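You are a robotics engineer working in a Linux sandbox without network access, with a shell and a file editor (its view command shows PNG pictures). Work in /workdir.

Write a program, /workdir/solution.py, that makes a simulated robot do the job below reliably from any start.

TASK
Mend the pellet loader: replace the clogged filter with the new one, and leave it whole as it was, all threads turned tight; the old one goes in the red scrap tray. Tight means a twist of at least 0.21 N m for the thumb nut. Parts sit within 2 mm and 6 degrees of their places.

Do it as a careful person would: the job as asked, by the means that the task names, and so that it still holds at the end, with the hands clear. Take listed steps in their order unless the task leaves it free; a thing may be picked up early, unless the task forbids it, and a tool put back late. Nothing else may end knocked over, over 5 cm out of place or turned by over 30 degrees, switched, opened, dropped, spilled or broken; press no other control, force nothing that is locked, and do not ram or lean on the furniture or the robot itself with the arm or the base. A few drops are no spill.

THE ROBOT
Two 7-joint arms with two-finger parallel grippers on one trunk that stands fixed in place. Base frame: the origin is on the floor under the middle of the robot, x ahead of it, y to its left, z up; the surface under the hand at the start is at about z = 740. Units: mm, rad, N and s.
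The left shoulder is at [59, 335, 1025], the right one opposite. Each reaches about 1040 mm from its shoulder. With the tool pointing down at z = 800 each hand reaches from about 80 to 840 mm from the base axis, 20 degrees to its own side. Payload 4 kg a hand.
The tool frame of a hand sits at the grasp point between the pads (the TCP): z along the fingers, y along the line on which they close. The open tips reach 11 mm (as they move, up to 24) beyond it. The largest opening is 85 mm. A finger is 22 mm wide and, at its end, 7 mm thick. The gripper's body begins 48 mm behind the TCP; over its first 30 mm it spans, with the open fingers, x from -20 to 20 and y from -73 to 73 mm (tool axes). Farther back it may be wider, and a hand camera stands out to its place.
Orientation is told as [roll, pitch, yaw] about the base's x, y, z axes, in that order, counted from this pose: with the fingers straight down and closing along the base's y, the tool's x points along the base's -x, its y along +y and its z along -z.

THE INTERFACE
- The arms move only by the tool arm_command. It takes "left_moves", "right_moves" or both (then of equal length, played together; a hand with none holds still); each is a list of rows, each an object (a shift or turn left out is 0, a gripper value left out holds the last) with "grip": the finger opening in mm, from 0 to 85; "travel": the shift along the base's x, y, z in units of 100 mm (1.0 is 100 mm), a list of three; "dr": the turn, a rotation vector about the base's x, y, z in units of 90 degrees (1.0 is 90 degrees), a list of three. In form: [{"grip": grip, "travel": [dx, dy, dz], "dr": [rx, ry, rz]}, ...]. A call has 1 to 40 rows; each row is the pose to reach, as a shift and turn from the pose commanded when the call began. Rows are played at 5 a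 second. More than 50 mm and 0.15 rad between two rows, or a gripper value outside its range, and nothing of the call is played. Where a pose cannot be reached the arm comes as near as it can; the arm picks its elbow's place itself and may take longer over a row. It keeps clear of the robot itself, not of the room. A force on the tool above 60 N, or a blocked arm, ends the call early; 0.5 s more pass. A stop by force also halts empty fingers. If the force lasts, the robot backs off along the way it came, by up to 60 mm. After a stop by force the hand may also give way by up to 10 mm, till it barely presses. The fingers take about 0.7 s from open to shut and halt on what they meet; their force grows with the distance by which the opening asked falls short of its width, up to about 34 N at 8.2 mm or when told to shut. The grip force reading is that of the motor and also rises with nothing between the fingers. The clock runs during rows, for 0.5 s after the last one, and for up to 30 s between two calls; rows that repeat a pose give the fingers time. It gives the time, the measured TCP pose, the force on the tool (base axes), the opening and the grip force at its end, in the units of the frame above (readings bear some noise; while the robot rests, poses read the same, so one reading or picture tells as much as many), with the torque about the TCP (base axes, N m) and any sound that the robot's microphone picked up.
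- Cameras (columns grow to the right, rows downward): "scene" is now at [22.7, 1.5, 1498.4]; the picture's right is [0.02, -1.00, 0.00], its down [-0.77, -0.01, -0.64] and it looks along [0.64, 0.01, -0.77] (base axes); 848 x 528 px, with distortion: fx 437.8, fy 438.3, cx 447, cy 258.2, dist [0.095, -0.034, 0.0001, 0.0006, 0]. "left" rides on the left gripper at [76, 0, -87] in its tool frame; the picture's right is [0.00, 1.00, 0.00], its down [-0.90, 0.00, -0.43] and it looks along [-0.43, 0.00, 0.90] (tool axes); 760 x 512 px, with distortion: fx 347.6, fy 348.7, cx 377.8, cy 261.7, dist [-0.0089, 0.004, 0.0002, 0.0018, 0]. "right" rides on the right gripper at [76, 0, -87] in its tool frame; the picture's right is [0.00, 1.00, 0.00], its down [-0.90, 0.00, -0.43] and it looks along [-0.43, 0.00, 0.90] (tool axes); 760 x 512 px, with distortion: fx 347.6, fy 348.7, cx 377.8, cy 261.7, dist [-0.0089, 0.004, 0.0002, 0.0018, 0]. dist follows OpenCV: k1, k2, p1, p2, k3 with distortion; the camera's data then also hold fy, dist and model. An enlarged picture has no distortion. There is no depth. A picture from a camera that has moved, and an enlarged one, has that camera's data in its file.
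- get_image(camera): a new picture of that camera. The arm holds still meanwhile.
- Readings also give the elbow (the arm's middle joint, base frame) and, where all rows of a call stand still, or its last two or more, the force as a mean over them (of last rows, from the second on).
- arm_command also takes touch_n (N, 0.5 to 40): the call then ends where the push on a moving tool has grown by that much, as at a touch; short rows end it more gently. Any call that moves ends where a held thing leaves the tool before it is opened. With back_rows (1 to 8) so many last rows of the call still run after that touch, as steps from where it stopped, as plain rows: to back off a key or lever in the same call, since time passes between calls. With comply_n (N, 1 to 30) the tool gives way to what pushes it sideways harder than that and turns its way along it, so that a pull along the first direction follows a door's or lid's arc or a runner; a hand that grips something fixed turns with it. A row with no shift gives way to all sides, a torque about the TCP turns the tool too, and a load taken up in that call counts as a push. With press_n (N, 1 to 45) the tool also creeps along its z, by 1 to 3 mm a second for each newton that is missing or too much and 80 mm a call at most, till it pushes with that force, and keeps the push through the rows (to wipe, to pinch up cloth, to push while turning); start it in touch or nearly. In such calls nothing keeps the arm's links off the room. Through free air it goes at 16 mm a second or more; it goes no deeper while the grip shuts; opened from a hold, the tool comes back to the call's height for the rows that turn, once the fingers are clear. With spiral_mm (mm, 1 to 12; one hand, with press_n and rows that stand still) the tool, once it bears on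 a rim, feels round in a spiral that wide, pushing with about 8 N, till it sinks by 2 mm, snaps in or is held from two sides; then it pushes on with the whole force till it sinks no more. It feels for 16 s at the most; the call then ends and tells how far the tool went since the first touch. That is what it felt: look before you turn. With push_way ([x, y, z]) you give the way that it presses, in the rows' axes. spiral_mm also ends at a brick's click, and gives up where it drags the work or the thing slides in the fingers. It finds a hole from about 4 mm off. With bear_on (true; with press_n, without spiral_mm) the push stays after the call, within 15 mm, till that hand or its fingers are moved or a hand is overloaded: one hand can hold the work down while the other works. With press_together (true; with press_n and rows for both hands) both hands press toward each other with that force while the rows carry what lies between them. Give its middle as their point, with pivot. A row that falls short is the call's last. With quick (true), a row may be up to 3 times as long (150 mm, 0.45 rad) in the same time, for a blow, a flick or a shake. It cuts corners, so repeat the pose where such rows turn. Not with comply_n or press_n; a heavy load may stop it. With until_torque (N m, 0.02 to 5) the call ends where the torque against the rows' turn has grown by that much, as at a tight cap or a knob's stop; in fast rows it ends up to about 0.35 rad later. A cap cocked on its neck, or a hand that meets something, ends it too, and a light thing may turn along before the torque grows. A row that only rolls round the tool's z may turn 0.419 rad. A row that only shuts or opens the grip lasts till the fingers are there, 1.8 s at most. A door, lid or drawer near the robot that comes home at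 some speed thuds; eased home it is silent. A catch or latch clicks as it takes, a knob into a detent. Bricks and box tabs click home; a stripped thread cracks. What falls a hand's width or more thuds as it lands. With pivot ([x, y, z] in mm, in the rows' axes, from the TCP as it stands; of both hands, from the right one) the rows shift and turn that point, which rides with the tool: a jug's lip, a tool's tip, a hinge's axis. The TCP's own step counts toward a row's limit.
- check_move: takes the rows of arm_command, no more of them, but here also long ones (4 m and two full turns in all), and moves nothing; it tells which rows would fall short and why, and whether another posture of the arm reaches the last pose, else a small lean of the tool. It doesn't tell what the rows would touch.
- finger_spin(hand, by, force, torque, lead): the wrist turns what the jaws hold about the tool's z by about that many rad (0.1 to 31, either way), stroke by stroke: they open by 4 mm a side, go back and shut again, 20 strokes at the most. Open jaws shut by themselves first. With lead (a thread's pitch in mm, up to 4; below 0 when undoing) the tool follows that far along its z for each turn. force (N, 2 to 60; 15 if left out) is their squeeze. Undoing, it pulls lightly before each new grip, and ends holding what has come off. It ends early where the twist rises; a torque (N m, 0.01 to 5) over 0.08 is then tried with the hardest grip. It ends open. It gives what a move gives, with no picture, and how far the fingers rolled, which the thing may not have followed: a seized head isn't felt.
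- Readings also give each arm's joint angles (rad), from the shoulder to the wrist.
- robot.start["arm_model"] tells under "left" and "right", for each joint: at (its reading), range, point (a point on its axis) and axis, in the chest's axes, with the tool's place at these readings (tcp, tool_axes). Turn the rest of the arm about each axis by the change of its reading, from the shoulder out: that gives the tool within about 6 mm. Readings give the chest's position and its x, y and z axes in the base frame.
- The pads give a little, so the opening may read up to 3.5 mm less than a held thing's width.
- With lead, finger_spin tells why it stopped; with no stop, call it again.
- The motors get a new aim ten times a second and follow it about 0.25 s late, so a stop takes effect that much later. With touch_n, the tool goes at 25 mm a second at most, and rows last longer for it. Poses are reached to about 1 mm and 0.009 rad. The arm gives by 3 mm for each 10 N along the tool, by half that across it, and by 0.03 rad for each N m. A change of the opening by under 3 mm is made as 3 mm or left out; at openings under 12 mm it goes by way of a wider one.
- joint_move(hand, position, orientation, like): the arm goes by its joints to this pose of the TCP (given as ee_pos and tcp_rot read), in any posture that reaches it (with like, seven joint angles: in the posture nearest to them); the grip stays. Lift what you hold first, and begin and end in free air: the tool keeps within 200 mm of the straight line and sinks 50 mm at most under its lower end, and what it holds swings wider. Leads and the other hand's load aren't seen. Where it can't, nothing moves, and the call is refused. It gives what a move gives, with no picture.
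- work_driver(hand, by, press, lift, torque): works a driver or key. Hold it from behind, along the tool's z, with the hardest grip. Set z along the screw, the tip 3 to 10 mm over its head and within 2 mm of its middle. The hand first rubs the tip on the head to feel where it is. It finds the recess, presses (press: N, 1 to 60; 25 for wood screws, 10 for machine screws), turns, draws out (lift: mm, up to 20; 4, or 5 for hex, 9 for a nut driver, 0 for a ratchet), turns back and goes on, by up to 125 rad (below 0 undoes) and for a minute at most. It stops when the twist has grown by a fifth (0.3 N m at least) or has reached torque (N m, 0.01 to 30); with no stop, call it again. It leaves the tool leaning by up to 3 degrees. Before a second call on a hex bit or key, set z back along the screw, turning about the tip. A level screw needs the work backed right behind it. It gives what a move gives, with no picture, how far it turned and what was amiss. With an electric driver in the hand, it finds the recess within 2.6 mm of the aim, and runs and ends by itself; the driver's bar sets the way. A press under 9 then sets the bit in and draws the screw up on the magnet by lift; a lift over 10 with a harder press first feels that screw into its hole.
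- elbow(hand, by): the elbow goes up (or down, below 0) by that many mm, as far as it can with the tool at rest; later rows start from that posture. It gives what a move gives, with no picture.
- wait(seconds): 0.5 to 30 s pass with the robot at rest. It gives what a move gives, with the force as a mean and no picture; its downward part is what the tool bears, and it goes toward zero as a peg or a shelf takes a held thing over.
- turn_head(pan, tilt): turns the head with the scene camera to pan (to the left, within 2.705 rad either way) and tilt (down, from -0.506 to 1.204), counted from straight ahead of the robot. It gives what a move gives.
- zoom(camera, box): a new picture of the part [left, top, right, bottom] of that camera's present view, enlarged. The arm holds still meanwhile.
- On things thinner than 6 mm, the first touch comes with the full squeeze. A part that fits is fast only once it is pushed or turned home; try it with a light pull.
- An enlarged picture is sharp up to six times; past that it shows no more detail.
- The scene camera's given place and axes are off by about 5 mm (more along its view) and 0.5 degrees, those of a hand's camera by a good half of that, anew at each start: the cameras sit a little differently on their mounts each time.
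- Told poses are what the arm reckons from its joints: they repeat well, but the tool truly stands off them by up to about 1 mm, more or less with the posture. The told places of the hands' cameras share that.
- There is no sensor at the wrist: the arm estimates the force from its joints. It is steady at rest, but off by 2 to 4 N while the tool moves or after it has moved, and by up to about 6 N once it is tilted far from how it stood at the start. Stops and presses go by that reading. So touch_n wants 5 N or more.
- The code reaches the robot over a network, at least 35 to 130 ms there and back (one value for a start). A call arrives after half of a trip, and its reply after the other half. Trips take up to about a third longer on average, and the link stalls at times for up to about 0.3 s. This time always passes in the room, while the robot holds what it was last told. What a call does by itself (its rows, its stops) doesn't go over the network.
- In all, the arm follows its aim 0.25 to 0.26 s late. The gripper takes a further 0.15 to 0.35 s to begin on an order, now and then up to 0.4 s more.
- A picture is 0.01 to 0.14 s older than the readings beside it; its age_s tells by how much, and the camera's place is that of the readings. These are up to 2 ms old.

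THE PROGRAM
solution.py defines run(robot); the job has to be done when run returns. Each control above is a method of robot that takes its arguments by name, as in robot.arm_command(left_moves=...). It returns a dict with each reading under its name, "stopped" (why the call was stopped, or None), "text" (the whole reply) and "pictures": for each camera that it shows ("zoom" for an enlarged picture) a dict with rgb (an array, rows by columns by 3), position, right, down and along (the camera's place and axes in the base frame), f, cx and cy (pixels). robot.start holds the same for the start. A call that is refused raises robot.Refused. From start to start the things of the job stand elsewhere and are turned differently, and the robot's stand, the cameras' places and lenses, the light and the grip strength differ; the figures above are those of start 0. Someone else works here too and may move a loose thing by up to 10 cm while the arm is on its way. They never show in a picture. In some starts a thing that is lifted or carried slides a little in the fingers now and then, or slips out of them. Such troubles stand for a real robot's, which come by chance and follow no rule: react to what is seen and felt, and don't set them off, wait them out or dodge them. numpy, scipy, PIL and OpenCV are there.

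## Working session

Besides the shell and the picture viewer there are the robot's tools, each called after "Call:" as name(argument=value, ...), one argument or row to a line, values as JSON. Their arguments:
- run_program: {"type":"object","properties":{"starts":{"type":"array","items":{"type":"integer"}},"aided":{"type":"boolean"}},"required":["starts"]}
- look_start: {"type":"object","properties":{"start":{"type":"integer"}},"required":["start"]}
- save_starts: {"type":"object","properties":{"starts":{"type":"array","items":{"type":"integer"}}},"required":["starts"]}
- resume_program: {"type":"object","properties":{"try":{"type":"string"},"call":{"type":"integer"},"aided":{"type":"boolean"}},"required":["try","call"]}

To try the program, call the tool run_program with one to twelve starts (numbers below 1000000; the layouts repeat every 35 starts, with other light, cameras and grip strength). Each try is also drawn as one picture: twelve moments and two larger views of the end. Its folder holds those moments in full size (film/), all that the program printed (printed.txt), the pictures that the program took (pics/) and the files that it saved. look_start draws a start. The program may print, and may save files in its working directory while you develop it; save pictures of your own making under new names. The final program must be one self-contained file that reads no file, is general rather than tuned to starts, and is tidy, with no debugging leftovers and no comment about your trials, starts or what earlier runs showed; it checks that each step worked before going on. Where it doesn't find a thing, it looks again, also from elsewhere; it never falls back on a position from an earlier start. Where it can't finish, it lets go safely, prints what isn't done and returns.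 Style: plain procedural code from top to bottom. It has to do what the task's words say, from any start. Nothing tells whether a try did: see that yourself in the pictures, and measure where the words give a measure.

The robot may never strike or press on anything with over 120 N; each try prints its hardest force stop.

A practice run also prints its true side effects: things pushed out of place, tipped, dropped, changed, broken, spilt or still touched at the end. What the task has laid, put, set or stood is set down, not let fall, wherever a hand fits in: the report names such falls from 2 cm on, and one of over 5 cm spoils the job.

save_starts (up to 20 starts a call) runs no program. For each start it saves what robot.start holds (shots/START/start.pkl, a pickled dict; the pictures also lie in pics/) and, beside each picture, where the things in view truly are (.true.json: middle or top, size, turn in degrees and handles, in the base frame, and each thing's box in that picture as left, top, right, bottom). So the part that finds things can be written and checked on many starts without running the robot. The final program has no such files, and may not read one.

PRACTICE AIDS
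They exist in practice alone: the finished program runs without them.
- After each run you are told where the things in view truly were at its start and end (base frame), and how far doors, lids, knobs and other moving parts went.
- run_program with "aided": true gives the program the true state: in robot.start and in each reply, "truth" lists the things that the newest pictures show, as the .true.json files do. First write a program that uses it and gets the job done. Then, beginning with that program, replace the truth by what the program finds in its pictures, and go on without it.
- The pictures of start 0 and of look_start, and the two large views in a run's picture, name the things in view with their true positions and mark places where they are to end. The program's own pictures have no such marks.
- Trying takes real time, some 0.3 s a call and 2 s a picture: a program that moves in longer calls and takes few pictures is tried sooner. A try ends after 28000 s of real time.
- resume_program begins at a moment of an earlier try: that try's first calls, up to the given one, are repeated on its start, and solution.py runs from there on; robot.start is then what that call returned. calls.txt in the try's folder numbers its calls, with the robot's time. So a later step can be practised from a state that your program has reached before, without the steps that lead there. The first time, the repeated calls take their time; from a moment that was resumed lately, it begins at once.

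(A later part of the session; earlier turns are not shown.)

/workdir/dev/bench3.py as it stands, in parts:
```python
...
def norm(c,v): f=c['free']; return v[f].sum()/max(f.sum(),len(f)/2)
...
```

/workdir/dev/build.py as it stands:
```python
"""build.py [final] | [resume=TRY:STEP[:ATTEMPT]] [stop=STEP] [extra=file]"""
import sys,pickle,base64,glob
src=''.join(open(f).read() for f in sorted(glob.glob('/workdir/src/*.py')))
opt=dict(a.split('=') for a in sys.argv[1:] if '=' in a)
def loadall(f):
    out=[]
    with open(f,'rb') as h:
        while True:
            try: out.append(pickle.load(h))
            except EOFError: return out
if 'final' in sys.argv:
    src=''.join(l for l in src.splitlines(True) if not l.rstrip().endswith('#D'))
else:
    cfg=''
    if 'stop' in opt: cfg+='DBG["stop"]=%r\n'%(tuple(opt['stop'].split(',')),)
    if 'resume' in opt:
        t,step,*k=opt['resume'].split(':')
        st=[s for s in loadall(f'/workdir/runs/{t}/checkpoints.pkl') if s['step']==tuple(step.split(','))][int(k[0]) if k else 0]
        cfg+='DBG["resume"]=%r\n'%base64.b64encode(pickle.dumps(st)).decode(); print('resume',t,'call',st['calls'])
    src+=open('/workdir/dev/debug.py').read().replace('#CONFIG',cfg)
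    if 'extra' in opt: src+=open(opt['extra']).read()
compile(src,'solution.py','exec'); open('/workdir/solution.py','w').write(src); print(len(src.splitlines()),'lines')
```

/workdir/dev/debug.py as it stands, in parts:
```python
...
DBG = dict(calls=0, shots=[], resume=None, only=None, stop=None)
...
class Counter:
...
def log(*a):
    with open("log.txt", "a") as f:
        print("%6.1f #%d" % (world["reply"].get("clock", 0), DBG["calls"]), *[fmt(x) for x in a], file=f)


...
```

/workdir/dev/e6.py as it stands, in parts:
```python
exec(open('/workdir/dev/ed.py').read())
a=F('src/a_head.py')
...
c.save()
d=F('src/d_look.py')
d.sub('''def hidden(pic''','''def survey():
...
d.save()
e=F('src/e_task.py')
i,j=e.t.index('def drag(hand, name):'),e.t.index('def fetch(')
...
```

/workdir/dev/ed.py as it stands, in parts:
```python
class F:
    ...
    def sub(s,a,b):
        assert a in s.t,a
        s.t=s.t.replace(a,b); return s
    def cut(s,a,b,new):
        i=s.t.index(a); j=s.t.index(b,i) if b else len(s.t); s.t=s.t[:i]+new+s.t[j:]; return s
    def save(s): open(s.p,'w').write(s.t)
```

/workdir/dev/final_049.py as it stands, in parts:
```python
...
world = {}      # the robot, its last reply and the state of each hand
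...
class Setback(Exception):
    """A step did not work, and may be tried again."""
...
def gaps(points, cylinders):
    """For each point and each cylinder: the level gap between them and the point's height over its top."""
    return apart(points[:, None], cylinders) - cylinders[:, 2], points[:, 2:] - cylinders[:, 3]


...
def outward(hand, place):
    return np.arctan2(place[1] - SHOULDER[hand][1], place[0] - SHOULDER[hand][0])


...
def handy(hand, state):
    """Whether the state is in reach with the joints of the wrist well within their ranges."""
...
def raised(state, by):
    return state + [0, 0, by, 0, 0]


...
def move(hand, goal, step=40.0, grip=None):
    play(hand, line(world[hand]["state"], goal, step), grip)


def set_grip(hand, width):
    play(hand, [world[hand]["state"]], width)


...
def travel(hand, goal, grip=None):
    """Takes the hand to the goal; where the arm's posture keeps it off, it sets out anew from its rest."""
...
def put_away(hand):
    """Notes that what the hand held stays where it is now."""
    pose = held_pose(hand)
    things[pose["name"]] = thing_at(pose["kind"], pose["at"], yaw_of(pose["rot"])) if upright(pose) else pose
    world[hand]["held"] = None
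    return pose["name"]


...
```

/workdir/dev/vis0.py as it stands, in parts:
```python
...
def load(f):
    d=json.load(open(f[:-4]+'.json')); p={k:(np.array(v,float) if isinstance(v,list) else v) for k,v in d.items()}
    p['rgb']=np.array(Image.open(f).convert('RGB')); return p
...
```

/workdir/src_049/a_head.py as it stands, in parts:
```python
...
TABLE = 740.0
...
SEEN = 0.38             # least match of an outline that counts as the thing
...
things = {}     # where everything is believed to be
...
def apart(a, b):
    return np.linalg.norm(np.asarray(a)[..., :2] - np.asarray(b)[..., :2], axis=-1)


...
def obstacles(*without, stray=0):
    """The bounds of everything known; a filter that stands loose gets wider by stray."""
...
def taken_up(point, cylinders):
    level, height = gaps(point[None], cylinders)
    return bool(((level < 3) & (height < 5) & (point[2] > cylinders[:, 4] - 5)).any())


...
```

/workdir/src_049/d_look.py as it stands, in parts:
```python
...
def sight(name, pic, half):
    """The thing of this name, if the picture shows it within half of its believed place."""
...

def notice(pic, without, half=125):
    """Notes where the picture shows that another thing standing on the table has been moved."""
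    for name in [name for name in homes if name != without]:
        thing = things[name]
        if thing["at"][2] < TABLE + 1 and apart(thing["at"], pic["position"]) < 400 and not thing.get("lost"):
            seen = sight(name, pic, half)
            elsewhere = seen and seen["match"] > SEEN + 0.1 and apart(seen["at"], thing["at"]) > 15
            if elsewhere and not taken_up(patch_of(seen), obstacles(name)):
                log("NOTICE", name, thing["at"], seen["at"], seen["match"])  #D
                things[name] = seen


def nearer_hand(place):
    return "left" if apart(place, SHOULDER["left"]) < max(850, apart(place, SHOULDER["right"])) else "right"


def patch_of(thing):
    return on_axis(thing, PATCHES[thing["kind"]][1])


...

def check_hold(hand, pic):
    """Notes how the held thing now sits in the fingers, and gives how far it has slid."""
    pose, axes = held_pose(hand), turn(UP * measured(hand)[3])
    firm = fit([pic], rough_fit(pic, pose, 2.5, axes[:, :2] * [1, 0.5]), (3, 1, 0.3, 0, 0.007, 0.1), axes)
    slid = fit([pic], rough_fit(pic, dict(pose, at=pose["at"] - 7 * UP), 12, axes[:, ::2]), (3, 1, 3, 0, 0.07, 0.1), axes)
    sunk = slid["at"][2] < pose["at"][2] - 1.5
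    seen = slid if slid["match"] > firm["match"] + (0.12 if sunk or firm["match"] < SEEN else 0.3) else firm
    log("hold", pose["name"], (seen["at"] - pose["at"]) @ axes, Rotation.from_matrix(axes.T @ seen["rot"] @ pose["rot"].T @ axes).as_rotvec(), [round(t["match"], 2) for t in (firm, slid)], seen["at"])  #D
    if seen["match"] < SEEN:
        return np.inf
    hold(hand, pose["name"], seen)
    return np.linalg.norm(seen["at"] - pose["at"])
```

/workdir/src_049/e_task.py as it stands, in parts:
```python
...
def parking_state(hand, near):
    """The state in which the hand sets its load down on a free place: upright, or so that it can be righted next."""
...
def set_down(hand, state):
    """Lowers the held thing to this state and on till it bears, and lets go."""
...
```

View /workdir/pics/m.png

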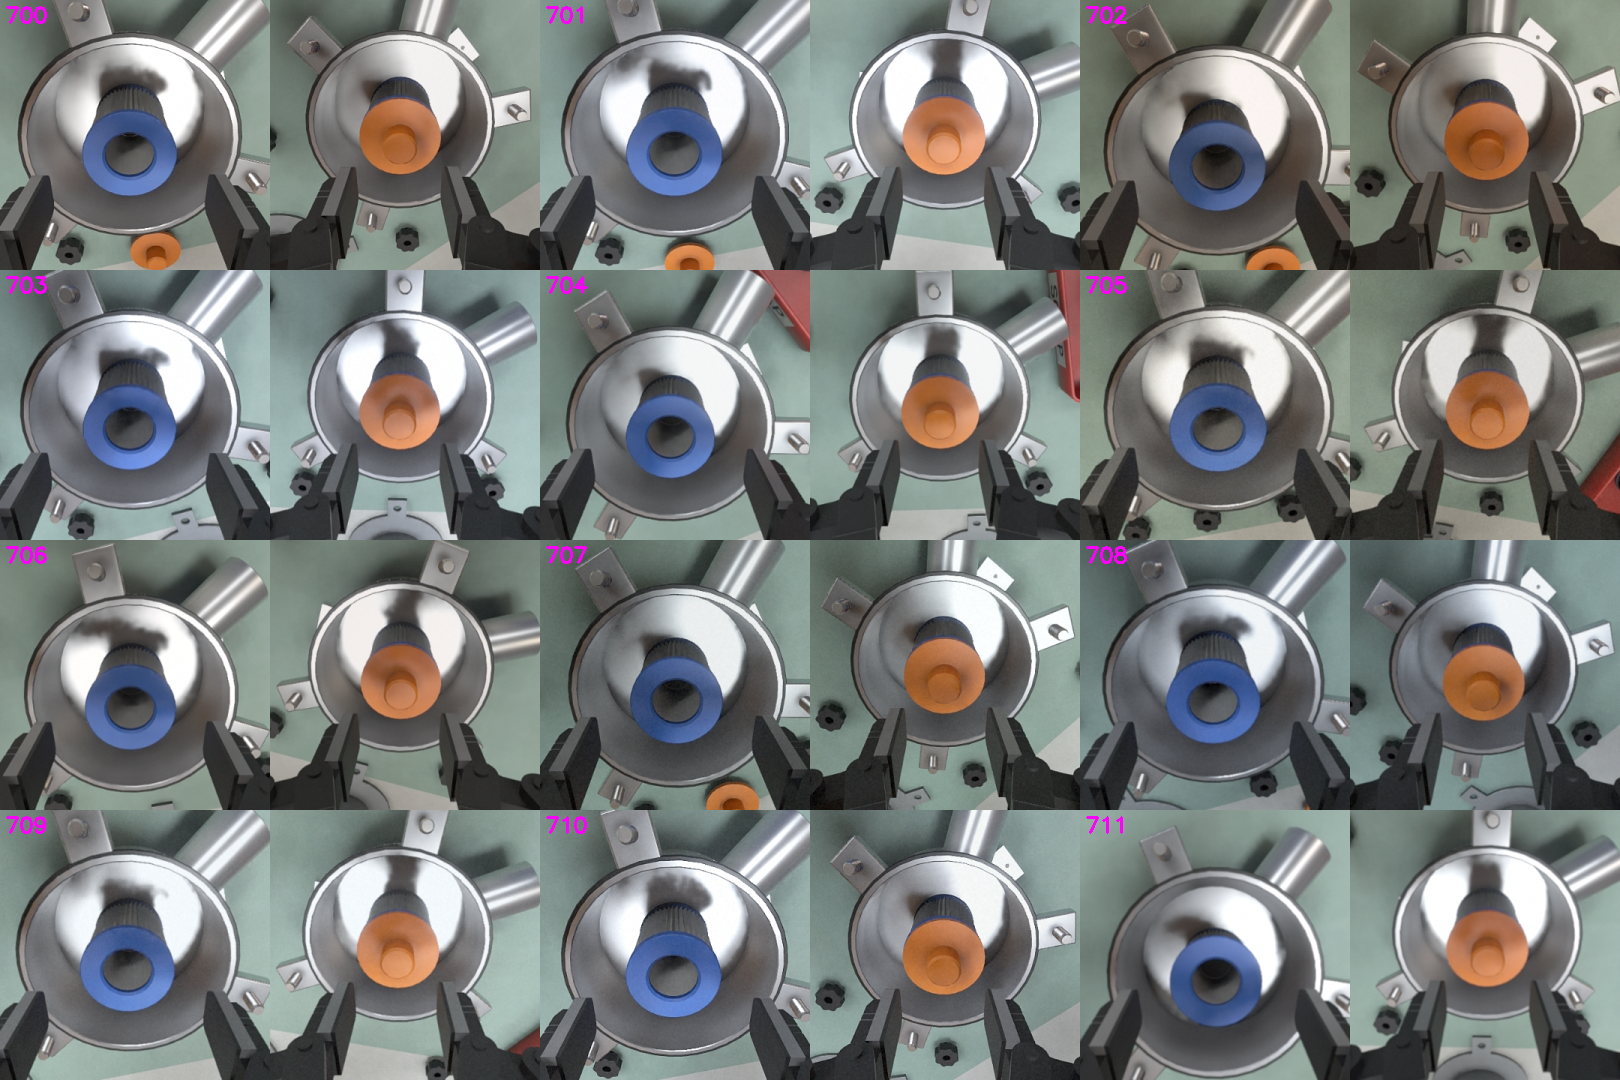

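View /workdir/runs/049_start707/film.png

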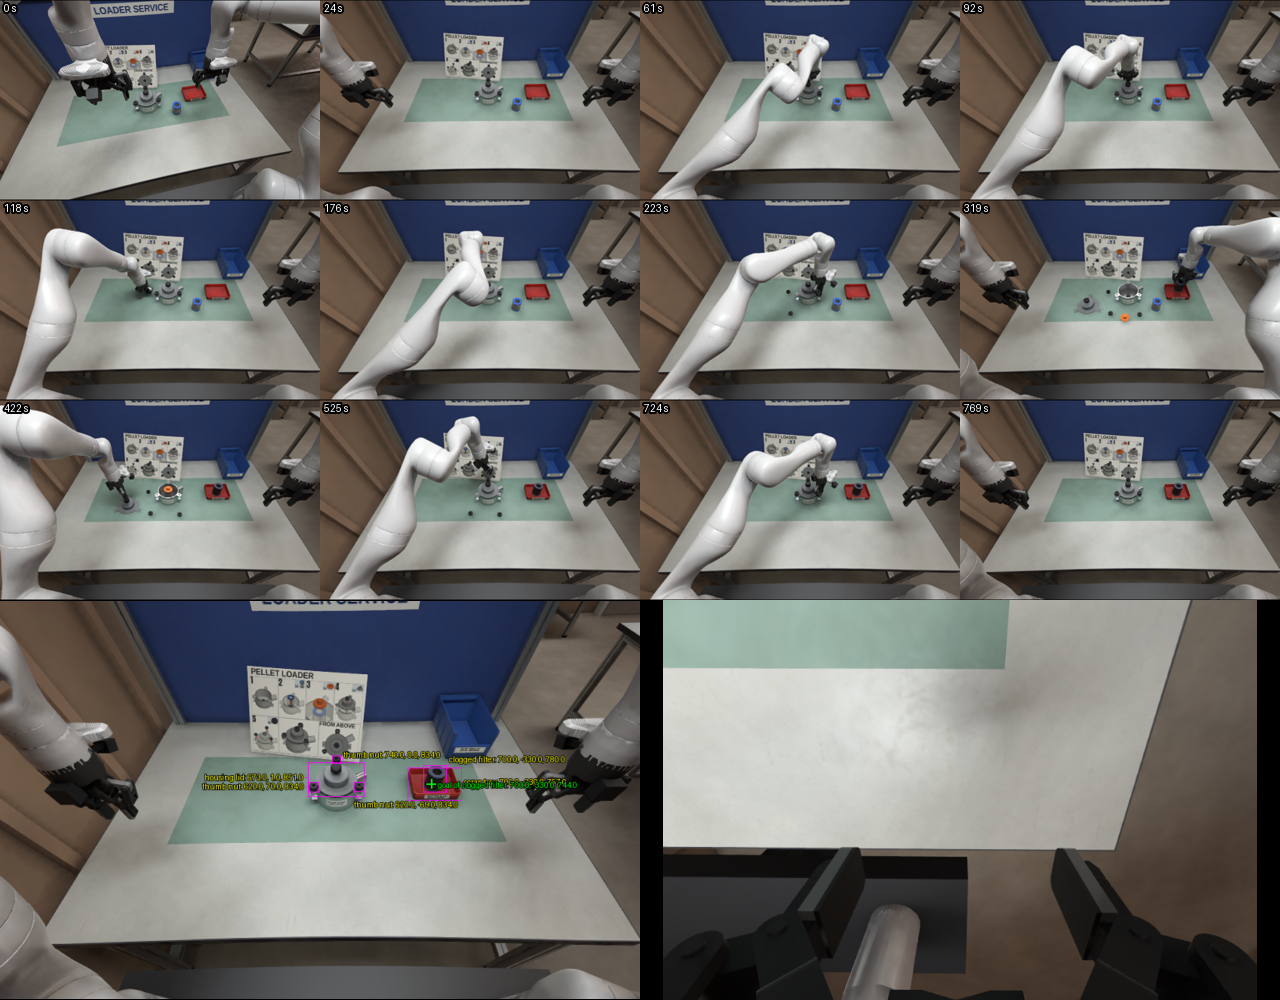

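Call:
run_program(
  starts=[712,713,714,715,716,717,718,719,720,721,722,723],
)

```text
start 712: the program ran to its end; ended at 692 s after 424 calls; force stops 0; side effects: none; picture: runs/050_start712/film.png
truly, at the start (base frame, mm): new filter middle [582.0, 196.0, 776.0], turned 74.0 degrees; housing lid middle [723.0, 150.0, 851.0], turned -90.0 degrees; thumb nut middle [790.0, 150.0, 834.0], turned -90.0 degrees; thumb nut middle [670.0, 219.0, 834.0], turned -90.0 degrees; thumb nut middle [670.0, 81.0, 834.0], turned -90.0 degrees; red scrap tray top [750.0, -180.0, 744.0], turned -90.0 degrees; scrap tray middle [750.0, -180.0, 757.0], turned -90.0 degrees
truly, at the end (base frame, mm): housing lid middle [723.0, 149.0, 851.0], turned -90.0 degrees; thumb nut middle [790.0, 150.0, 834.0], turned -77.0 degrees; thumb nut middle [670.0, 219.0, 834.0], turned 167.0 degrees; thumb nut middle [670.0, 81.0, 834.0], turned -110.0 degrees; clogged filter middle [750.0, -179.0, 780.0], turned -115.0 degrees; red scrap tray top [750.0, -180.0, 744.0], turned -90.0 degrees
nut 1: turned with 0.48 N m
nut 2: turned with 0.49 N m
nut 3: turned with 0.54 N m
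The new filter is in, the loader is closed and tight, and the clogged filter is in the tray.

start 713: the program ran to its end; ended at 1582 s after 606 calls; force stops 0; side effects: lf nut2 on the floor; picture: runs/050_start713/film.png
truly, at the start (base frame, mm): new filter middle [696.0, -62.0, 776.0], turned -112.0 degrees; housing lid middle [673.0, 100.0, 851.0], turned -90.0 degrees; thumb nut middle [740.0, 100.0, 834.0], turned -90.0 degrees; thumb nut middle [620.0, 169.0, 834.0], turned -90.0 degrees; thumb nut middle [620.0, 31.0, 834.0], turned -90.0 degrees; red scrap tray top [700.0, -230.0, 744.0], turned -90.0 degrees
truly, at the end (base frame, mm): housing lid middle [674.0, 100.0, 851.0], turned -90.0 degrees; thumb nut middle [740.0, 100.0, 834.0], turned -61.0 degrees; thumb nut middle [620.0, 169.0, 834.0], turned -85.0 degrees; clogged filter middle [694.0, -232.0, 780.0], turned -117.0 degrees; red scrap tray top [700.0, -230.0, 744.0], turned -90.0 degrees
remove nut 1: the nut 1 slipped out of the fingers
remove nut 3: the nut 3 slipped out of the fingers
install new filter: stopped in row 13 (left hand): the held thing left the tool; the commanded pose is now the measured one
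install new filter: the new filter slipped out of the fingers
nut 1: turned with 0.56 N m
nut 2: turned with 0.55 N m
fasten nut 3: there is no free place for the nut 3
fasten nut 3: there is no free place for the nut 3
fasten nut 3: the nut 3 slipped out of the fingers
fasten nut 3: there is no way to get the fingers to the nut 3
fasten nut 3: the nut 3 is nowhere to be seen
fasten nut 3: the nut 3 is nowhere to be seen
Not done (giving up): fasten nut 3, check_scrap old filter

start 714: the program ran to its end; ended at 679 s after 413 calls; force stops 0; side effects: none; picture: runs/050_start714/film.png
truly, at the start (base frame, mm): new filter middle [714.0, -60.0, 776.0], turned 164.0 degrees; housing lid middle [673.0, 100.0, 851.0], turned -90.0 degrees; thumb nut middle [740.0, 100.0, 834.0], turned -90.0 degrees; thumb nut middle [620.0, 169.0, 834.0], turned -90.0 degrees; thumb nut middle [620.0, 31.0, 834.0], turned -90.0 degrees; red scrap tray top [700.0, -230.0, 744.0], turned -90.0 degrees
truly, at the end (base frame, mm): housing lid middle [673.0, 100.0, 851.0], turned -90.0 degrees; thumb nut middle [740.0, 100.0, 834.0], turned -46.0 degrees; thumb nut middle [620.0, 169.0, 834.0], turned 73.0 degrees; thumb nut middle [620.0, 31.0, 834.0], turned -41.0 degrees; clogged filter middle [698.0, -230.0, 780.0], turned -117.0 degrees; red scrap tray top [700.0, -230.0, 744.0], turned -90.0 degrees
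nut 1: turned with 0.48 N m
nut 2: turned with 0.55 N m
nut 3: turned with 0.43 N m
The new filter is in, the loader is closed and tight, and the clogged filter is in the tray.

start 715: the program ran to its end; ended at 634 s after 409 calls; force stops 0; side effects: none; picture: runs/050_start715/film.png
truly, at the start (base frame, mm): new filter middle [607.0, -86.0, 776.0], turned 168.0 degrees; housing lid middle [673.0, 100.0, 851.0], turned -90.0 degrees; thumb nut middle [740.0, 100.0, 834.0], turned -90.0 degrees; thumb nut middle [620.0, 170.0, 834.0], turned -90.0 degrees; thumb nut middle [620.0, 31.0, 834.0], turned -90.0 degrees; red scrap tray top [700.0, -230.0, 744.0], turned -90.0 degrees; scrap tray middle [700.0, -230.0, 757.0], turned -90.0 degrees
truly, at the end (base frame, mm): housing lid middle [674.0, 100.0, 851.0], turned -90.0 degrees; thumb nut middle [740.0, 100.0, 834.0], turned -93.0 degrees; thumb nut middle [620.0, 170.0, 834.0], turned -36.0 degrees; thumb nut middle [620.0, 31.0, 834.0], turned 114.0 degrees; clogged filter middle [698.0, -225.0, 780.0], turned -117.0 degrees; red scrap tray top [700.0, -230.0, 744.0], turned -90.0 degrees
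nut 1: turned with 0.53 N m
nut 2: turned with 0.50 N m
nut 3: turned with 0.48 N m
The new filter is in, the loader is closed and tight, and the clogged filter is in the tray.

start 716: the program ran to its end; ended at 664 s after 409 calls; force stops 0; side effects: none; picture: runs/050_start716/film.png
truly, at the start (base frame, mm): new filter middle [514.0, 40.0, 776.0], turned 3.0 degrees; housing lid middle [673.0, 0.0, 851.0], turned -90.0 degrees; thumb nut middle [740.0, 0.0, 834.0], turned -90.0 degrees; thumb nut middle [620.0, 69.0, 834.0], turned -90.0 degrees; thumb nut middle [620.0, -69.0, 834.0], turned -90.0 degrees; red scrap tray top [559.0, -279.0, 744.0], turned 24.0 degrees; scrap tray middle [559.0, -279.0, 757.0], turned 24.0 degrees
truly, at the end (base frame, mm): housing lid middle [673.0, 0.0, 851.0], turned -90.0 degrees; thumb nut middle [740.0, 0.0, 834.0], turned -76.0 degrees; thumb nut middle [620.0, 69.0, 834.0], turned 103.0 degrees; thumb nut middle [620.0, -69.0, 834.0], turned 155.0 degrees; clogged filter middle [562.0, -279.0, 780.0], turned -113.0 degrees; red scrap tray top [559.0, -279.0, 744.0], turned 24.0 degrees; scrap tray middle [559.0, -279.0, 757.0], turned 24.0 degrees
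nut 1: turned with 0.61 N m
nut 2: turned with 0.56 N m
nut 3: turned with 0.48 N m
The new filter is in, the loader is closed and tight, and the clogged filter is in the tray.

start 717: the program ran to its end; ended at 689 s after 422 calls; force stops 0; side effects: none; picture: runs/050_start717/film.png
truly, at the start (base frame, mm): new filter middle [576.0, -106.0, 776.0], turned 154.0 degrees; housing lid middle [673.0, 100.0, 851.0], turned -90.0 degrees; thumb nut middle [740.0, 100.0, 834.0], turned -90.0 degrees; thumb nut middle [620.0, 170.0, 834.0], turned -90.0 degrees; thumb nut middle [620.0, 31.0, 834.0], turned -90.0 degrees; red scrap tray top [729.0, -81.0, 744.0], turned 34.0 degrees; scrap tray middle [729.0, -81.0, 757.0], turned 34.0 degrees
truly, at the end (base frame, mm): housing lid middle [672.0, 100.0, 851.0], turned -90.0 degrees; thumb nut middle [740.0, 100.0, 834.0], turned -120.0 degrees; thumb nut middle [620.0, 170.0, 834.0], turned -124.0 degrees; thumb nut middle [620.0, 31.0, 834.0], turned -113.0 degrees; clogged filter middle [728.0, -79.0, 780.0], turned -105.0 degrees; red scrap tray top [729.0, -81.0, 744.0], turned 34.0 degrees
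nut 1: turned with 0.44 N m
nut 2: turned with 0.64 N m
nut 3: turned with 0.51 N m
The new filter is in, the loader is closed and tight, and the clogged filter is in the tray.

start 718: the program ran to its end; ended at 640 s after 408 calls; force stops 0; side effects: none; picture: runs/050_start718/film.png
truly, at the start (base frame, mm): new filter middle [529.0, 30.0, 776.0], turned -172.0 degrees; housing lid middle [673.0, 150.0, 851.0], turned -90.0 degrees; thumb nut middle [740.0, 150.0, 834.0], turned -90.0 degrees; thumb nut middle [620.0, 219.0, 834.0], turned -90.0 degrees; thumb nut middle [620.0, 81.0, 834.0], turned -90.0 degrees; red scrap tray top [700.0, -180.0, 744.0], turned -90.0 degrees
truly, at the end (base frame, mm): housing lid middle [673.0, 150.0, 851.0], turned -90.0 degrees; thumb nut middle [740.0, 150.0, 834.0], turned -109.0 degrees; thumb nut middle [620.0, 219.0, 834.0], turned -135.0 degrees; thumb nut middle [620.0, 81.0, 834.0], turned -58.0 degrees; clogged filter middle [701.0, -180.0, 780.0], turned -116.0 degrees; red scrap tray top [700.0, -180.0, 744.0], turned -90.0 degrees
nut 1: turned with 0.51 N m
nut 2: turned with 0.53 N m
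nut 3: turned with 0.43 N m
The new filter is in, the loader is closed and tight, and the clogged filter is in the tray.

start 719: the program ran to its end; ended at 647 s after 402 calls; force stops 0; side effects: none; picture: runs/050_start719/film.png
truly, at the start (base frame, mm): new filter middle [541.0, -29.0, 776.0], turned 180.0 degrees; housing lid middle [673.0, 0.0, 851.0], turned -90.0 degrees; thumb nut middle [740.0, 0.0, 834.0], turned -90.0 degrees; thumb nut middle [620.0, 69.0, 834.0], turned -90.0 degrees; thumb nut middle [620.0, -69.0, 834.0], turned -90.0 degrees; red scrap tray top [638.0, -268.0, 744.0], turned -106.0 degrees; scrap tray middle [638.0, -268.0, 757.0], turned -106.0 degrees
truly, at the end (base frame, mm): housing lid middle [672.0, 0.0, 851.0], turned -90.0 degrees; thumb nut middle [740.0, 0.0, 834.0], turned -113.0 degrees; thumb nut middle [620.0, 69.0, 834.0], turned 132.0 degrees; thumb nut middle [620.0, -69.0, 834.0], turned -114.0 degrees; clogged filter middle [636.0, -267.0, 780.0], turned -113.0 degrees; red scrap tray top [638.0, -268.0, 744.0], turned -106.0 degrees; scrap tray middle [638.0, -268.0, 757.0], turned -106.0 degrees
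nut 1: turned with 0.61 N m
nut 2: turned with 0.53 N m
nut 3: turned with 0.63 N m
The new filter is in, the loader is closed and tight, and the clogged filter is in the tray.

start 720: the program ran to its end; ended at 664 s after 418 calls; force stops 0; side effects: none; picture: runs/050_start720/film.png
truly, at the start (base frame, mm): new filter middle [700.0, -66.0, 776.0], turned 18.0 degrees; housing lid middle [673.0, 100.0, 851.0], turned -90.0 degrees; thumb nut middle [740.0, 100.0, 834.0], turned -90.0 degrees; thumb nut middle [620.0, 169.0, 834.0], turned -90.0 degrees; thumb nut middle [620.0, 31.0, 834.0], turned -90.0 degrees; red scrap tray top [700.0, -230.0, 744.0], turned -90.0 degrees
truly, at the end (base frame, mm): housing lid middle [673.0, 100.0, 851.0], turned -90.0 degrees; thumb nut middle [740.0, 100.0, 834.0], turned -54.0 degrees; thumb nut middle [620.0, 169.0, 834.0], turned -134.0 degrees; thumb nut middle [620.0, 31.0, 834.0], turned -120.0 degrees; clogged filter middle [701.0, -229.0, 780.0], turned -117.0 degrees; red scrap tray top [700.0, -230.0, 744.0], turned -90.0 degrees
nut 1: turned with 0.46 N m
nut 2: turned with 0.50 N m
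nut 3: turned with 0.50 N m
The new filter is in, the loader is closed and tight, and the clogged filter is in the tray.

start 721: the program ran to its end; ended at 625 s after 390 calls; force stops 0; side effects: none; picture: runs/050_start721/film.png
truly, at the start (base frame, mm): new filter middle [479.0, 11.0, 776.0], turned -70.0 degrees; housing lid middle [673.0, 200.0, 851.0], turned -90.0 degrees; thumb nut middle [740.0, 200.0, 834.0], turned -90.0 degrees; thumb nut middle [620.0, 270.0, 834.0], turned -90.0 degrees; thumb nut middle [620.0, 131.0, 834.0], turned -90.0 degrees; red scrap tray top [700.0, -130.0, 744.0], turned -90.0 degrees
truly, at the end (base frame, mm): housing lid middle [673.0, 200.0, 851.0], turned -90.0 degrees; thumb nut middle [740.0, 200.0, 834.0], turned 135.0 degrees; thumb nut middle [620.0, 270.0, 834.0], turned 58.0 degrees; thumb nut middle [620.0, 131.0, 834.0], turned -133.0 degrees; clogged filter middle [703.0, -135.0, 780.0], turned -115.0 degrees; red scrap tray top [700.0, -130.0, 744.0], turned -90.0 degrees
nut 1: turned with 0.64 N m
nut 2: turned with 0.77 N m
nut 3: turned with 0.52 N m
The new filter is in, the loader is closed and tight, and the clogged filter is in the tray.

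start 722: the program ran to its end; ended at 669 s after 406 calls; force stops 0; side effects: none; picture: runs/050_start722/film.png
truly, at the start (base frame, mm): new filter middle [817.0, 80.0, 776.0], turned -29.0 degrees; housing lid middle [673.0, 150.0, 851.0], turned -90.0 degrees; thumb nut middle [740.0, 150.0, 834.0], turned -90.0 degrees; thumb nut middle [620.0, 219.0, 834.0], turned -90.0 degrees; thumb nut middle [620.0, 81.0, 834.0], turned -90.0 degrees; red scrap tray top [552.0, -113.0, 744.0], turned -20.0 degrees; scrap tray middle [552.0, -113.0, 757.0], turned -20.0 degrees
truly, at the end (base frame, mm): housing lid middle [672.0, 150.0, 851.0], turned -90.0 degrees; thumb nut middle [740.0, 150.0, 834.0], turned -78.0 degrees; thumb nut middle [620.0, 219.0, 834.0], turned 134.0 degrees; thumb nut middle [620.0, 81.0, 834.0], turned 26.0 degrees; clogged filter middle [556.0, -115.0, 780.0], turned -106.0 degrees; red scrap tray top [552.0, -113.0, 744.0], turned -20.0 degrees
nut 1: turned with 0.52 N m
nut 2: turned with 0.46 N m
nut 3: turned with 0.49 N m
The new filter is in, the loader is closed and tight, and the clogged filter is in the tray.

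start 723: the program ran to its end; ended at 654 s after 417 calls; force stops 0; side effects: none; picture: runs/050_start723/film.png
truly, at the start (base frame, mm): new filter middle [608.0, 221.0, 776.0], turned -174.0 degrees; housing lid middle [723.0, 150.0, 851.0], turned -90.0 degrees; thumb nut middle [790.0, 150.0, 834.0], turned -90.0 degrees; thumb nut middle [670.0, 219.0, 834.0], turned -90.0 degrees; thumb nut middle [670.0, 81.0, 834.0], turned -90.0 degrees; red scrap tray top [750.0, -180.0, 744.0], turned -90.0 degrees
truly, at the end (base frame, mm): housing lid middle [723.0, 149.0, 851.0], turned -90.0 degrees; thumb nut middle [790.0, 150.0, 834.0], turned -139.0 degrees; thumb nut middle [670.0, 219.0, 834.0], turned 112.0 degrees; thumb nut middle [670.0, 81.0, 834.0], turned 137.0 degrees; clogged filter middle [752.0, -179.0, 780.0], turned -114.0 degrees; red scrap tray top [750.0, -180.0, 744.0], turned -90.0 degrees
nut 1: turned with 0.67 N m
nut 2: turned with 0.76 N m
nut 3: turned with 0.66 N m
The new filter is in, the loader is closed and tight, and the clogged filter is in the tray.
```

```bash
cd /workdir; ls runs/050_start713; wc -l runs/050_start713/calls.txt; sed -n 1,3p runs/050_start713/calls.txt | cut -c1-250; cat runs/050_start713/printed.txt; ls runs/050_start713/pics/*.png | sed 's/.*\///' | tr '\n' ' '
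```

```text
calls.txt
film
film.png
pics
printed.txt
solution.py
606 runs/050_start713/calls.txt
1 7.6 s joint_move
2 14.8 s joint_move
3 15.9 s turn_head
remove nut 1: the nut 1 slipped out of the fingers
remove nut 3: the nut 3 slipped out of the fingers
install new filter: stopped in row 13 (left hand): the held thing left the tool; the commanded pose is now the measured one
install new filter: the new filter slipped out of the fingers
nut 1: turned with 0.56 N m
nut 2: turned with 0.55 N m
fasten nut 3: there is no free place for the nut 3
fasten nut 3: there is no free place for the nut 3
fasten nut 3: the nut 3 slipped out of the fingers
fasten nut 3: there is no way to get the fingers to the nut 3
fasten nut 3: the nut 3 is nowhere to be seen
fasten nut 3: the nut 3 is nowhere to be seen
Not done (giving up): fasten nut 3, check_scrap old filter
000_left.png 000_right.png 000_scene.png 006_scene.png 008_left.png 013_scene.png 015_left.png 018_left.png 020_left.png 023_left.png 026_left.png 028_left.png 043_left.png 051_left.png 058_left.png 086_left.png 088_left.png 091_left.png 093_left.png 096_left.png 098_left.png 112_left.png 119_left.png 125_left.png 136_left.png 141_left.png 145_left.png 147_left.png 161_left.png 167_left.png 182_left.png 184_left.png 186_left.png 188_left.png 191_left.png 193_left.png 197_left.png 203_left.png 206_left.png 208_left.png 212_left.png 218_left.png 222_right.png 225_right.png 229_right.png 234_right.png 237_right.png 242_left.png 244_left.png 254_left.png 256_left.png 258_left.png 260_left.png 263_left.png 265_left.png 269_left.png 276_left.png 278_left.png 281_left.png 285_left.png 292_left.png 294_left.png 296_left.png 301_left.png 308_left.png 310_left.png 312_left.png 316_left.png 341_left.png 371_left.png 373_left.png 377_left.png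 397_left.png 425_left.png 427_left.png 432_left.png 434_left.png 436_left.png 438_left.png 441_left.png 443_left.png 445_left.png 447_left.png 449_left.png 451_left.png 458_left.png 460_left.png 462_left.png 464_left.png 467_left.png 469_left.png 471_left.png 473_left.png 475_left.png 478_left.png 480_left.png 482_left.png 484_left.png 486_left.png 488_left.png 490_left.png 493_left.png 495_left.png 497_left.png 499_left.png 502_left.png 504_left.png 506_left.png 508_left.png 510_left.png 512_left.png 514_left.png 516_left.png 519_left.png 522_left.png 524_left.png 526_left.png 528_left.png 530_left.png 532_left.png 534_left.png 536_left.png 539_left.png 541_left.png 543_left.png 545_left.png 547_left.png 549_left.png 551_left.png 553_left.png 556_left.png 558_left.png 560_left.png 562_left.png 564_left.png 566_left.png 568_left.png 570_left.png 573_left.png 575_left.png 577_left.png 579_left.png 581_left.png 583_left.png 585_left.png 587_left.png 590_left.png 592_left.png 594_left.png 596_left.png 598_left.png 600_left.png 606_left.png 608_left.png 610_left.png 612_left.png 614_left.png 616_left.png 619_left.png 621_left.png 623_left.png 625_left.png 627_left.png 629_left.png 631_left.png 633_left.png 635_left.png 637_left.png 640_left.png 642_left.png 644_left.png 646_left.png 648_left.png 650_left.png 652_left.png 654_left.png 656_left.png 659_left.png 661_left.png 663_left.png 
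```

View /workdir/runs/050_start713/film.png

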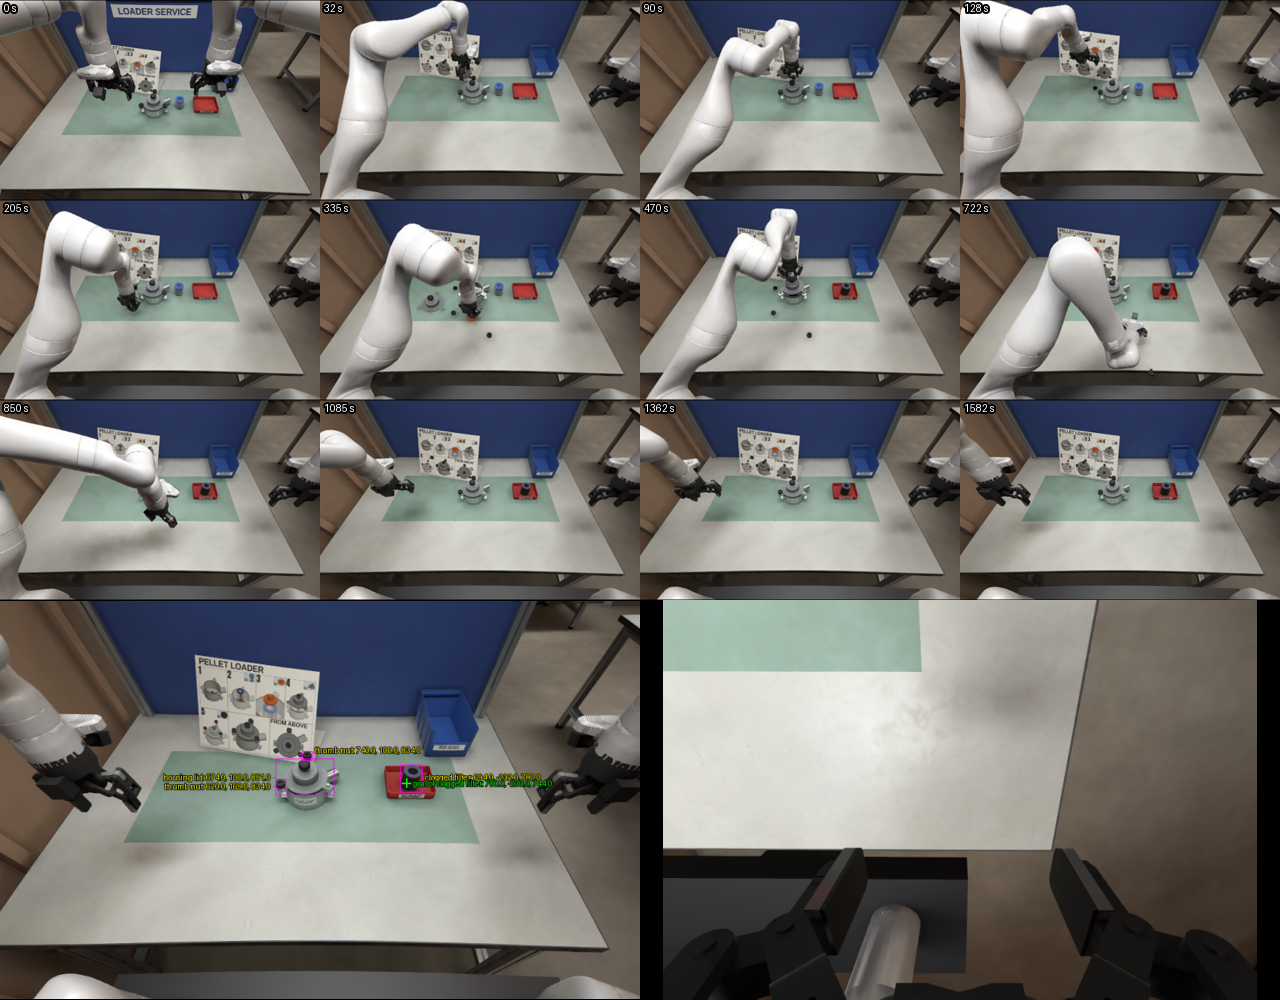

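```bash
cd /workdir && cat > dev/t50.py <<'E'
import glob,json,sys,numpy as np,cv2
from PIL import Image
d=sys.argv[1]; ims=[]
for n in sys.argv[2:]:
    f=glob.glob(f'/workdir/runs/{d}/pics/{n}_*.json')[0]
    j=json.load(open(f)); j=j.get('camera_data',j)
    r,dn,al,p=(np.array(j[k],float) for k in ('right','down','along','position'))
    x=-.9*dn-.43*al; z=-.43*dn+.9*al; x/=np.linalg.norm(x); z/=np.linalg.norm(z)
    pin=p-76*x+(87+16.7)*z
    print(n,pin.round(1),'heading %.2f tilt %.2f'%(np.arctan2(r[0],-r[1]),np.arcsin(x[2])))
    im=np.array(Image.open(f[:-5]+'.png').convert('RGB')); im=cv2.resize(im,(400,270),interpolation=cv2.INTER_AREA)
    cv2.putText(im,n,(5,22),0,.7,(255,0,255),2); ims.append(im)
while len(ims)%4: ims.append(0*ims[0])
Image.fromarray(np.vstack([np.hstack(ims[k:k+4]) for k in range(0,len(ims),4)])).save('/workdir/pics/m.png')
E
python3 dev/t50.py 050_start713 425 427 432 434 436 438 441 443 445 447 449 451 458 460 462 464; sed -n '385,440p' runs/050_start713/calls.txt | tr '\n' ';'
```

```text
425 [393.2  -2.1 797. ] heading -0.83 tilt -0.55
427 [393.3  -2.5 752.1] heading -0.83 tilt -0.55
432 [424.5 -29.1 793.9] heading -2.54 tilt 0.80
434 [421.1 -32.1 793.2] heading 0.71 tilt 0.80
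436 [424.4 -29.2 793. ] heading -2.29 tilt 0.80
438 [420.7 -32.3 793. ] heading 0.71 tilt 0.80
441 [424.  -28.9 793.3] heading -2.28 tilt 0.80
443 [420.4 -32.3 793.7] heading 0.72 tilt 0.80
445 [424.1 -29.2 793.6] heading -2.29 tilt 0.80
447 [420.7 -32.8 793.5] heading 0.71 tilt 0.80
449 [424.5 -28.4 793.3] heading -2.28 tilt 0.80
451 [419.9 -33.1 793.6] heading 0.71 tilt 0.80
458 [361.3  31.9 950.1] heading -0.78 tilt 0.13
460 [442.1  74.1 949.6] heading -0.59 tilt 0.39
462 [427.6 -34.3 950.1] heading -0.78 tilt 0.40
464 [320.1 -49.3 949.6] heading -0.97 tilt 0.39
385 648.8 s arm_command;386 650.7 s arm_command;387 655.1 s arm_command;388 655.2 s get_image;389 665.0 s arm_command;390 665.1 s get_image;391 672.1 s arm_command;392 672.2 s get_image;393 679.1 s arm_command;394 679.2 s get_image;395 686.3 s arm_command;396 686.4 s get_image;397 692.7 s arm_command;398 692.8 s get_image;399 699.1 s arm_command;400 699.2 s get_image;401 705.5 s arm_command;402 705.6 s get_image;403 712.0 s arm_command;404 712.1 s get_image;405 718.3 s arm_command;406 718.4 s get_image;407 721.1 s arm_command;408 722.5 s arm_command;409 723.5 s arm_command;410 724.4 s arm_command;411 727.9 s arm_command;412 728.0 s get_image;413 729.9 s arm_command;414 730.1 s get_image;415 732.0 s arm_command;416 732.1 s get_image;417 734.0 s arm_command;418 734.1 s get_image;419 766.7 s arm_command;420 766.8 s get_image;421 768.9 s arm_command;422 769.0 s get_image;423 770.9 s arm_command;424 771.0 s get_image;425 772.9 s arm_command;426 773.0 s get_image;427 805.0 s arm_command;428 805.1 s get_image;429 807.2 s arm_command;430 807.3 s get_image;431 809.2 s arm_command;432 809.3 s get_image;433 811.2 s arm_command;434 811.3 s get_image;435 843.7 s arm_command;436 843.8 s get_image;437 845.7 s arm_command;438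 845.8 s get_image;439 847.7 s arm_command;440 847.8 s get_image;
```

View /workdir/pics/m.png

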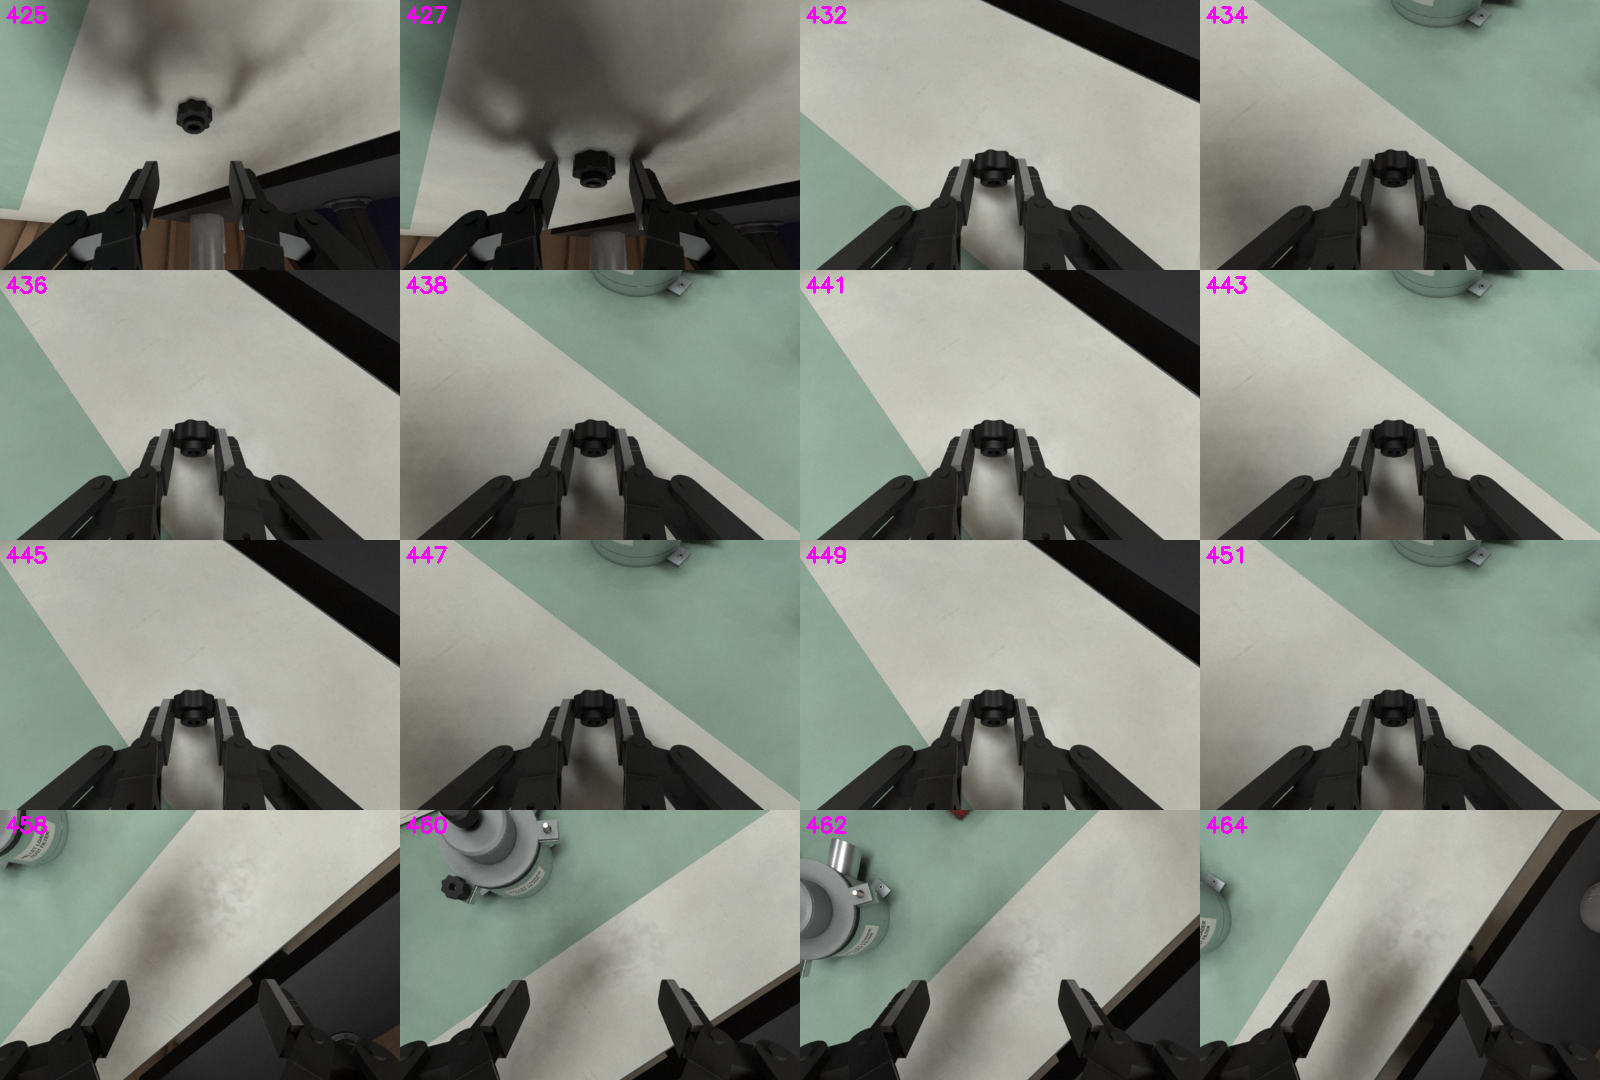

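```bash
cd /workdir && python3 - <<'E'
exec(open('dev/ed.py').read())
f=F('src/d_look.py')
f.cut('def notice(','def nearer_hand','''def notice(pic, without, half=125):
    """Notes where the picture shows that another thing standing on the table has been moved; tells whether one has."""
    moved = False
    for name in [name for name in homes if name != without]:
        thing = things[name]
        if thing["at"][2] < TABLE + 1 and apart(thing["at"], pic["position"]) < 400 and not thing.get("lost"):
            seen = sight(name, pic, half)
            elsewhere = seen and seen["match"] > SEEN + 0.1 and apart(seen["at"], thing["at"]) > 15
            if elsewhere and not taken_up(patch_of(seen), obstacles(name)):
                log("NOTICE", name, thing["at"], seen["at"], seen["match"])  #D
                things[name], moved = seen, True
    return moved


''')
f.save()
f=F('src/e_task.py')
f.sub('''        check_hold(hand, pic)
        notice(pic, name)
        last, state = state, parking_state(hand, start)
        if np.linalg.norm((state - last) * [1, 1, 0, 50, 50]) < 22:
            return set_down(hand, state)
''','''        slid, moved = check_hold(hand, pic), notice(pic, name)
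        last, state = state, parking_state(hand, start)
        if np.linalg.norm((state - last) * [1, 1, 0, 50, 50]) < 22:
            return set_down(hand, state)
        if slid < 4 and not moved:
            log("TEXT kept the plan", last, state, slid)  #D
            return set_down(hand, last)
''')
f.save()
E
ls dev/*exp*.py
```

```text
dev/torque_exp.py
dev/wall_exp.py
dev/wall_exp2.py
```

```bash
cd /workdir && cat > dev/near_exp.py <<'E'


_park, _search = park, search


def park(hand):
    name = world[hand]["held"]["name"]
    if not DBG.get("dropped " + name):
        DBG["dropped " + name] = 1
        DBG["searches"] = DBG["setbacks"] = 0
        rng = np.random.default_rng(int(abs(world["left"]["fix"][0]) * 1e6) + int(name[-1]))
        while True:
            spot = np.array([rng.uniform(400, 600), things["housing"]["at"][1] + rng.uniform(-280, 280), TABLE])
            state = np.array([*spot[:2], 850, outward(hand, spot) + rng.uniform(-1.2, 1.2), rng.uniform(-0.3, 0.5)])
            if gaps(spot[None], obstacles(name))[0].min() > 35 and handy(hand, state):
                break
        travel(hand, raised(state, 5))
        move(hand, state)
        put_away(hand)
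        set_grip(hand, 50)
        log("DROP", state)
        things[name]["lost"] = True
        raise Setback("dropped on purpose")
    return _park(hand)


def search(name):
    DBG["searches"] = DBG.get("searches", 0) + 1
    if DBG["searches"] > 8:
        DBG["tries"] = 0
        raise Setback("too many searches")
    return _search(name)


def begin(robot, steps):
    world["robot"] = Counter(robot)
    DBG["tries"] = 2
    return steps[:5] + [(remove, "nut 3"), (fasten, "nut 3"), (remove, "nut 2"), (fasten, "nut 2")]
E
python3 dev/build.py extra=dev/near_exp.py
```

```text
1801 lines
```

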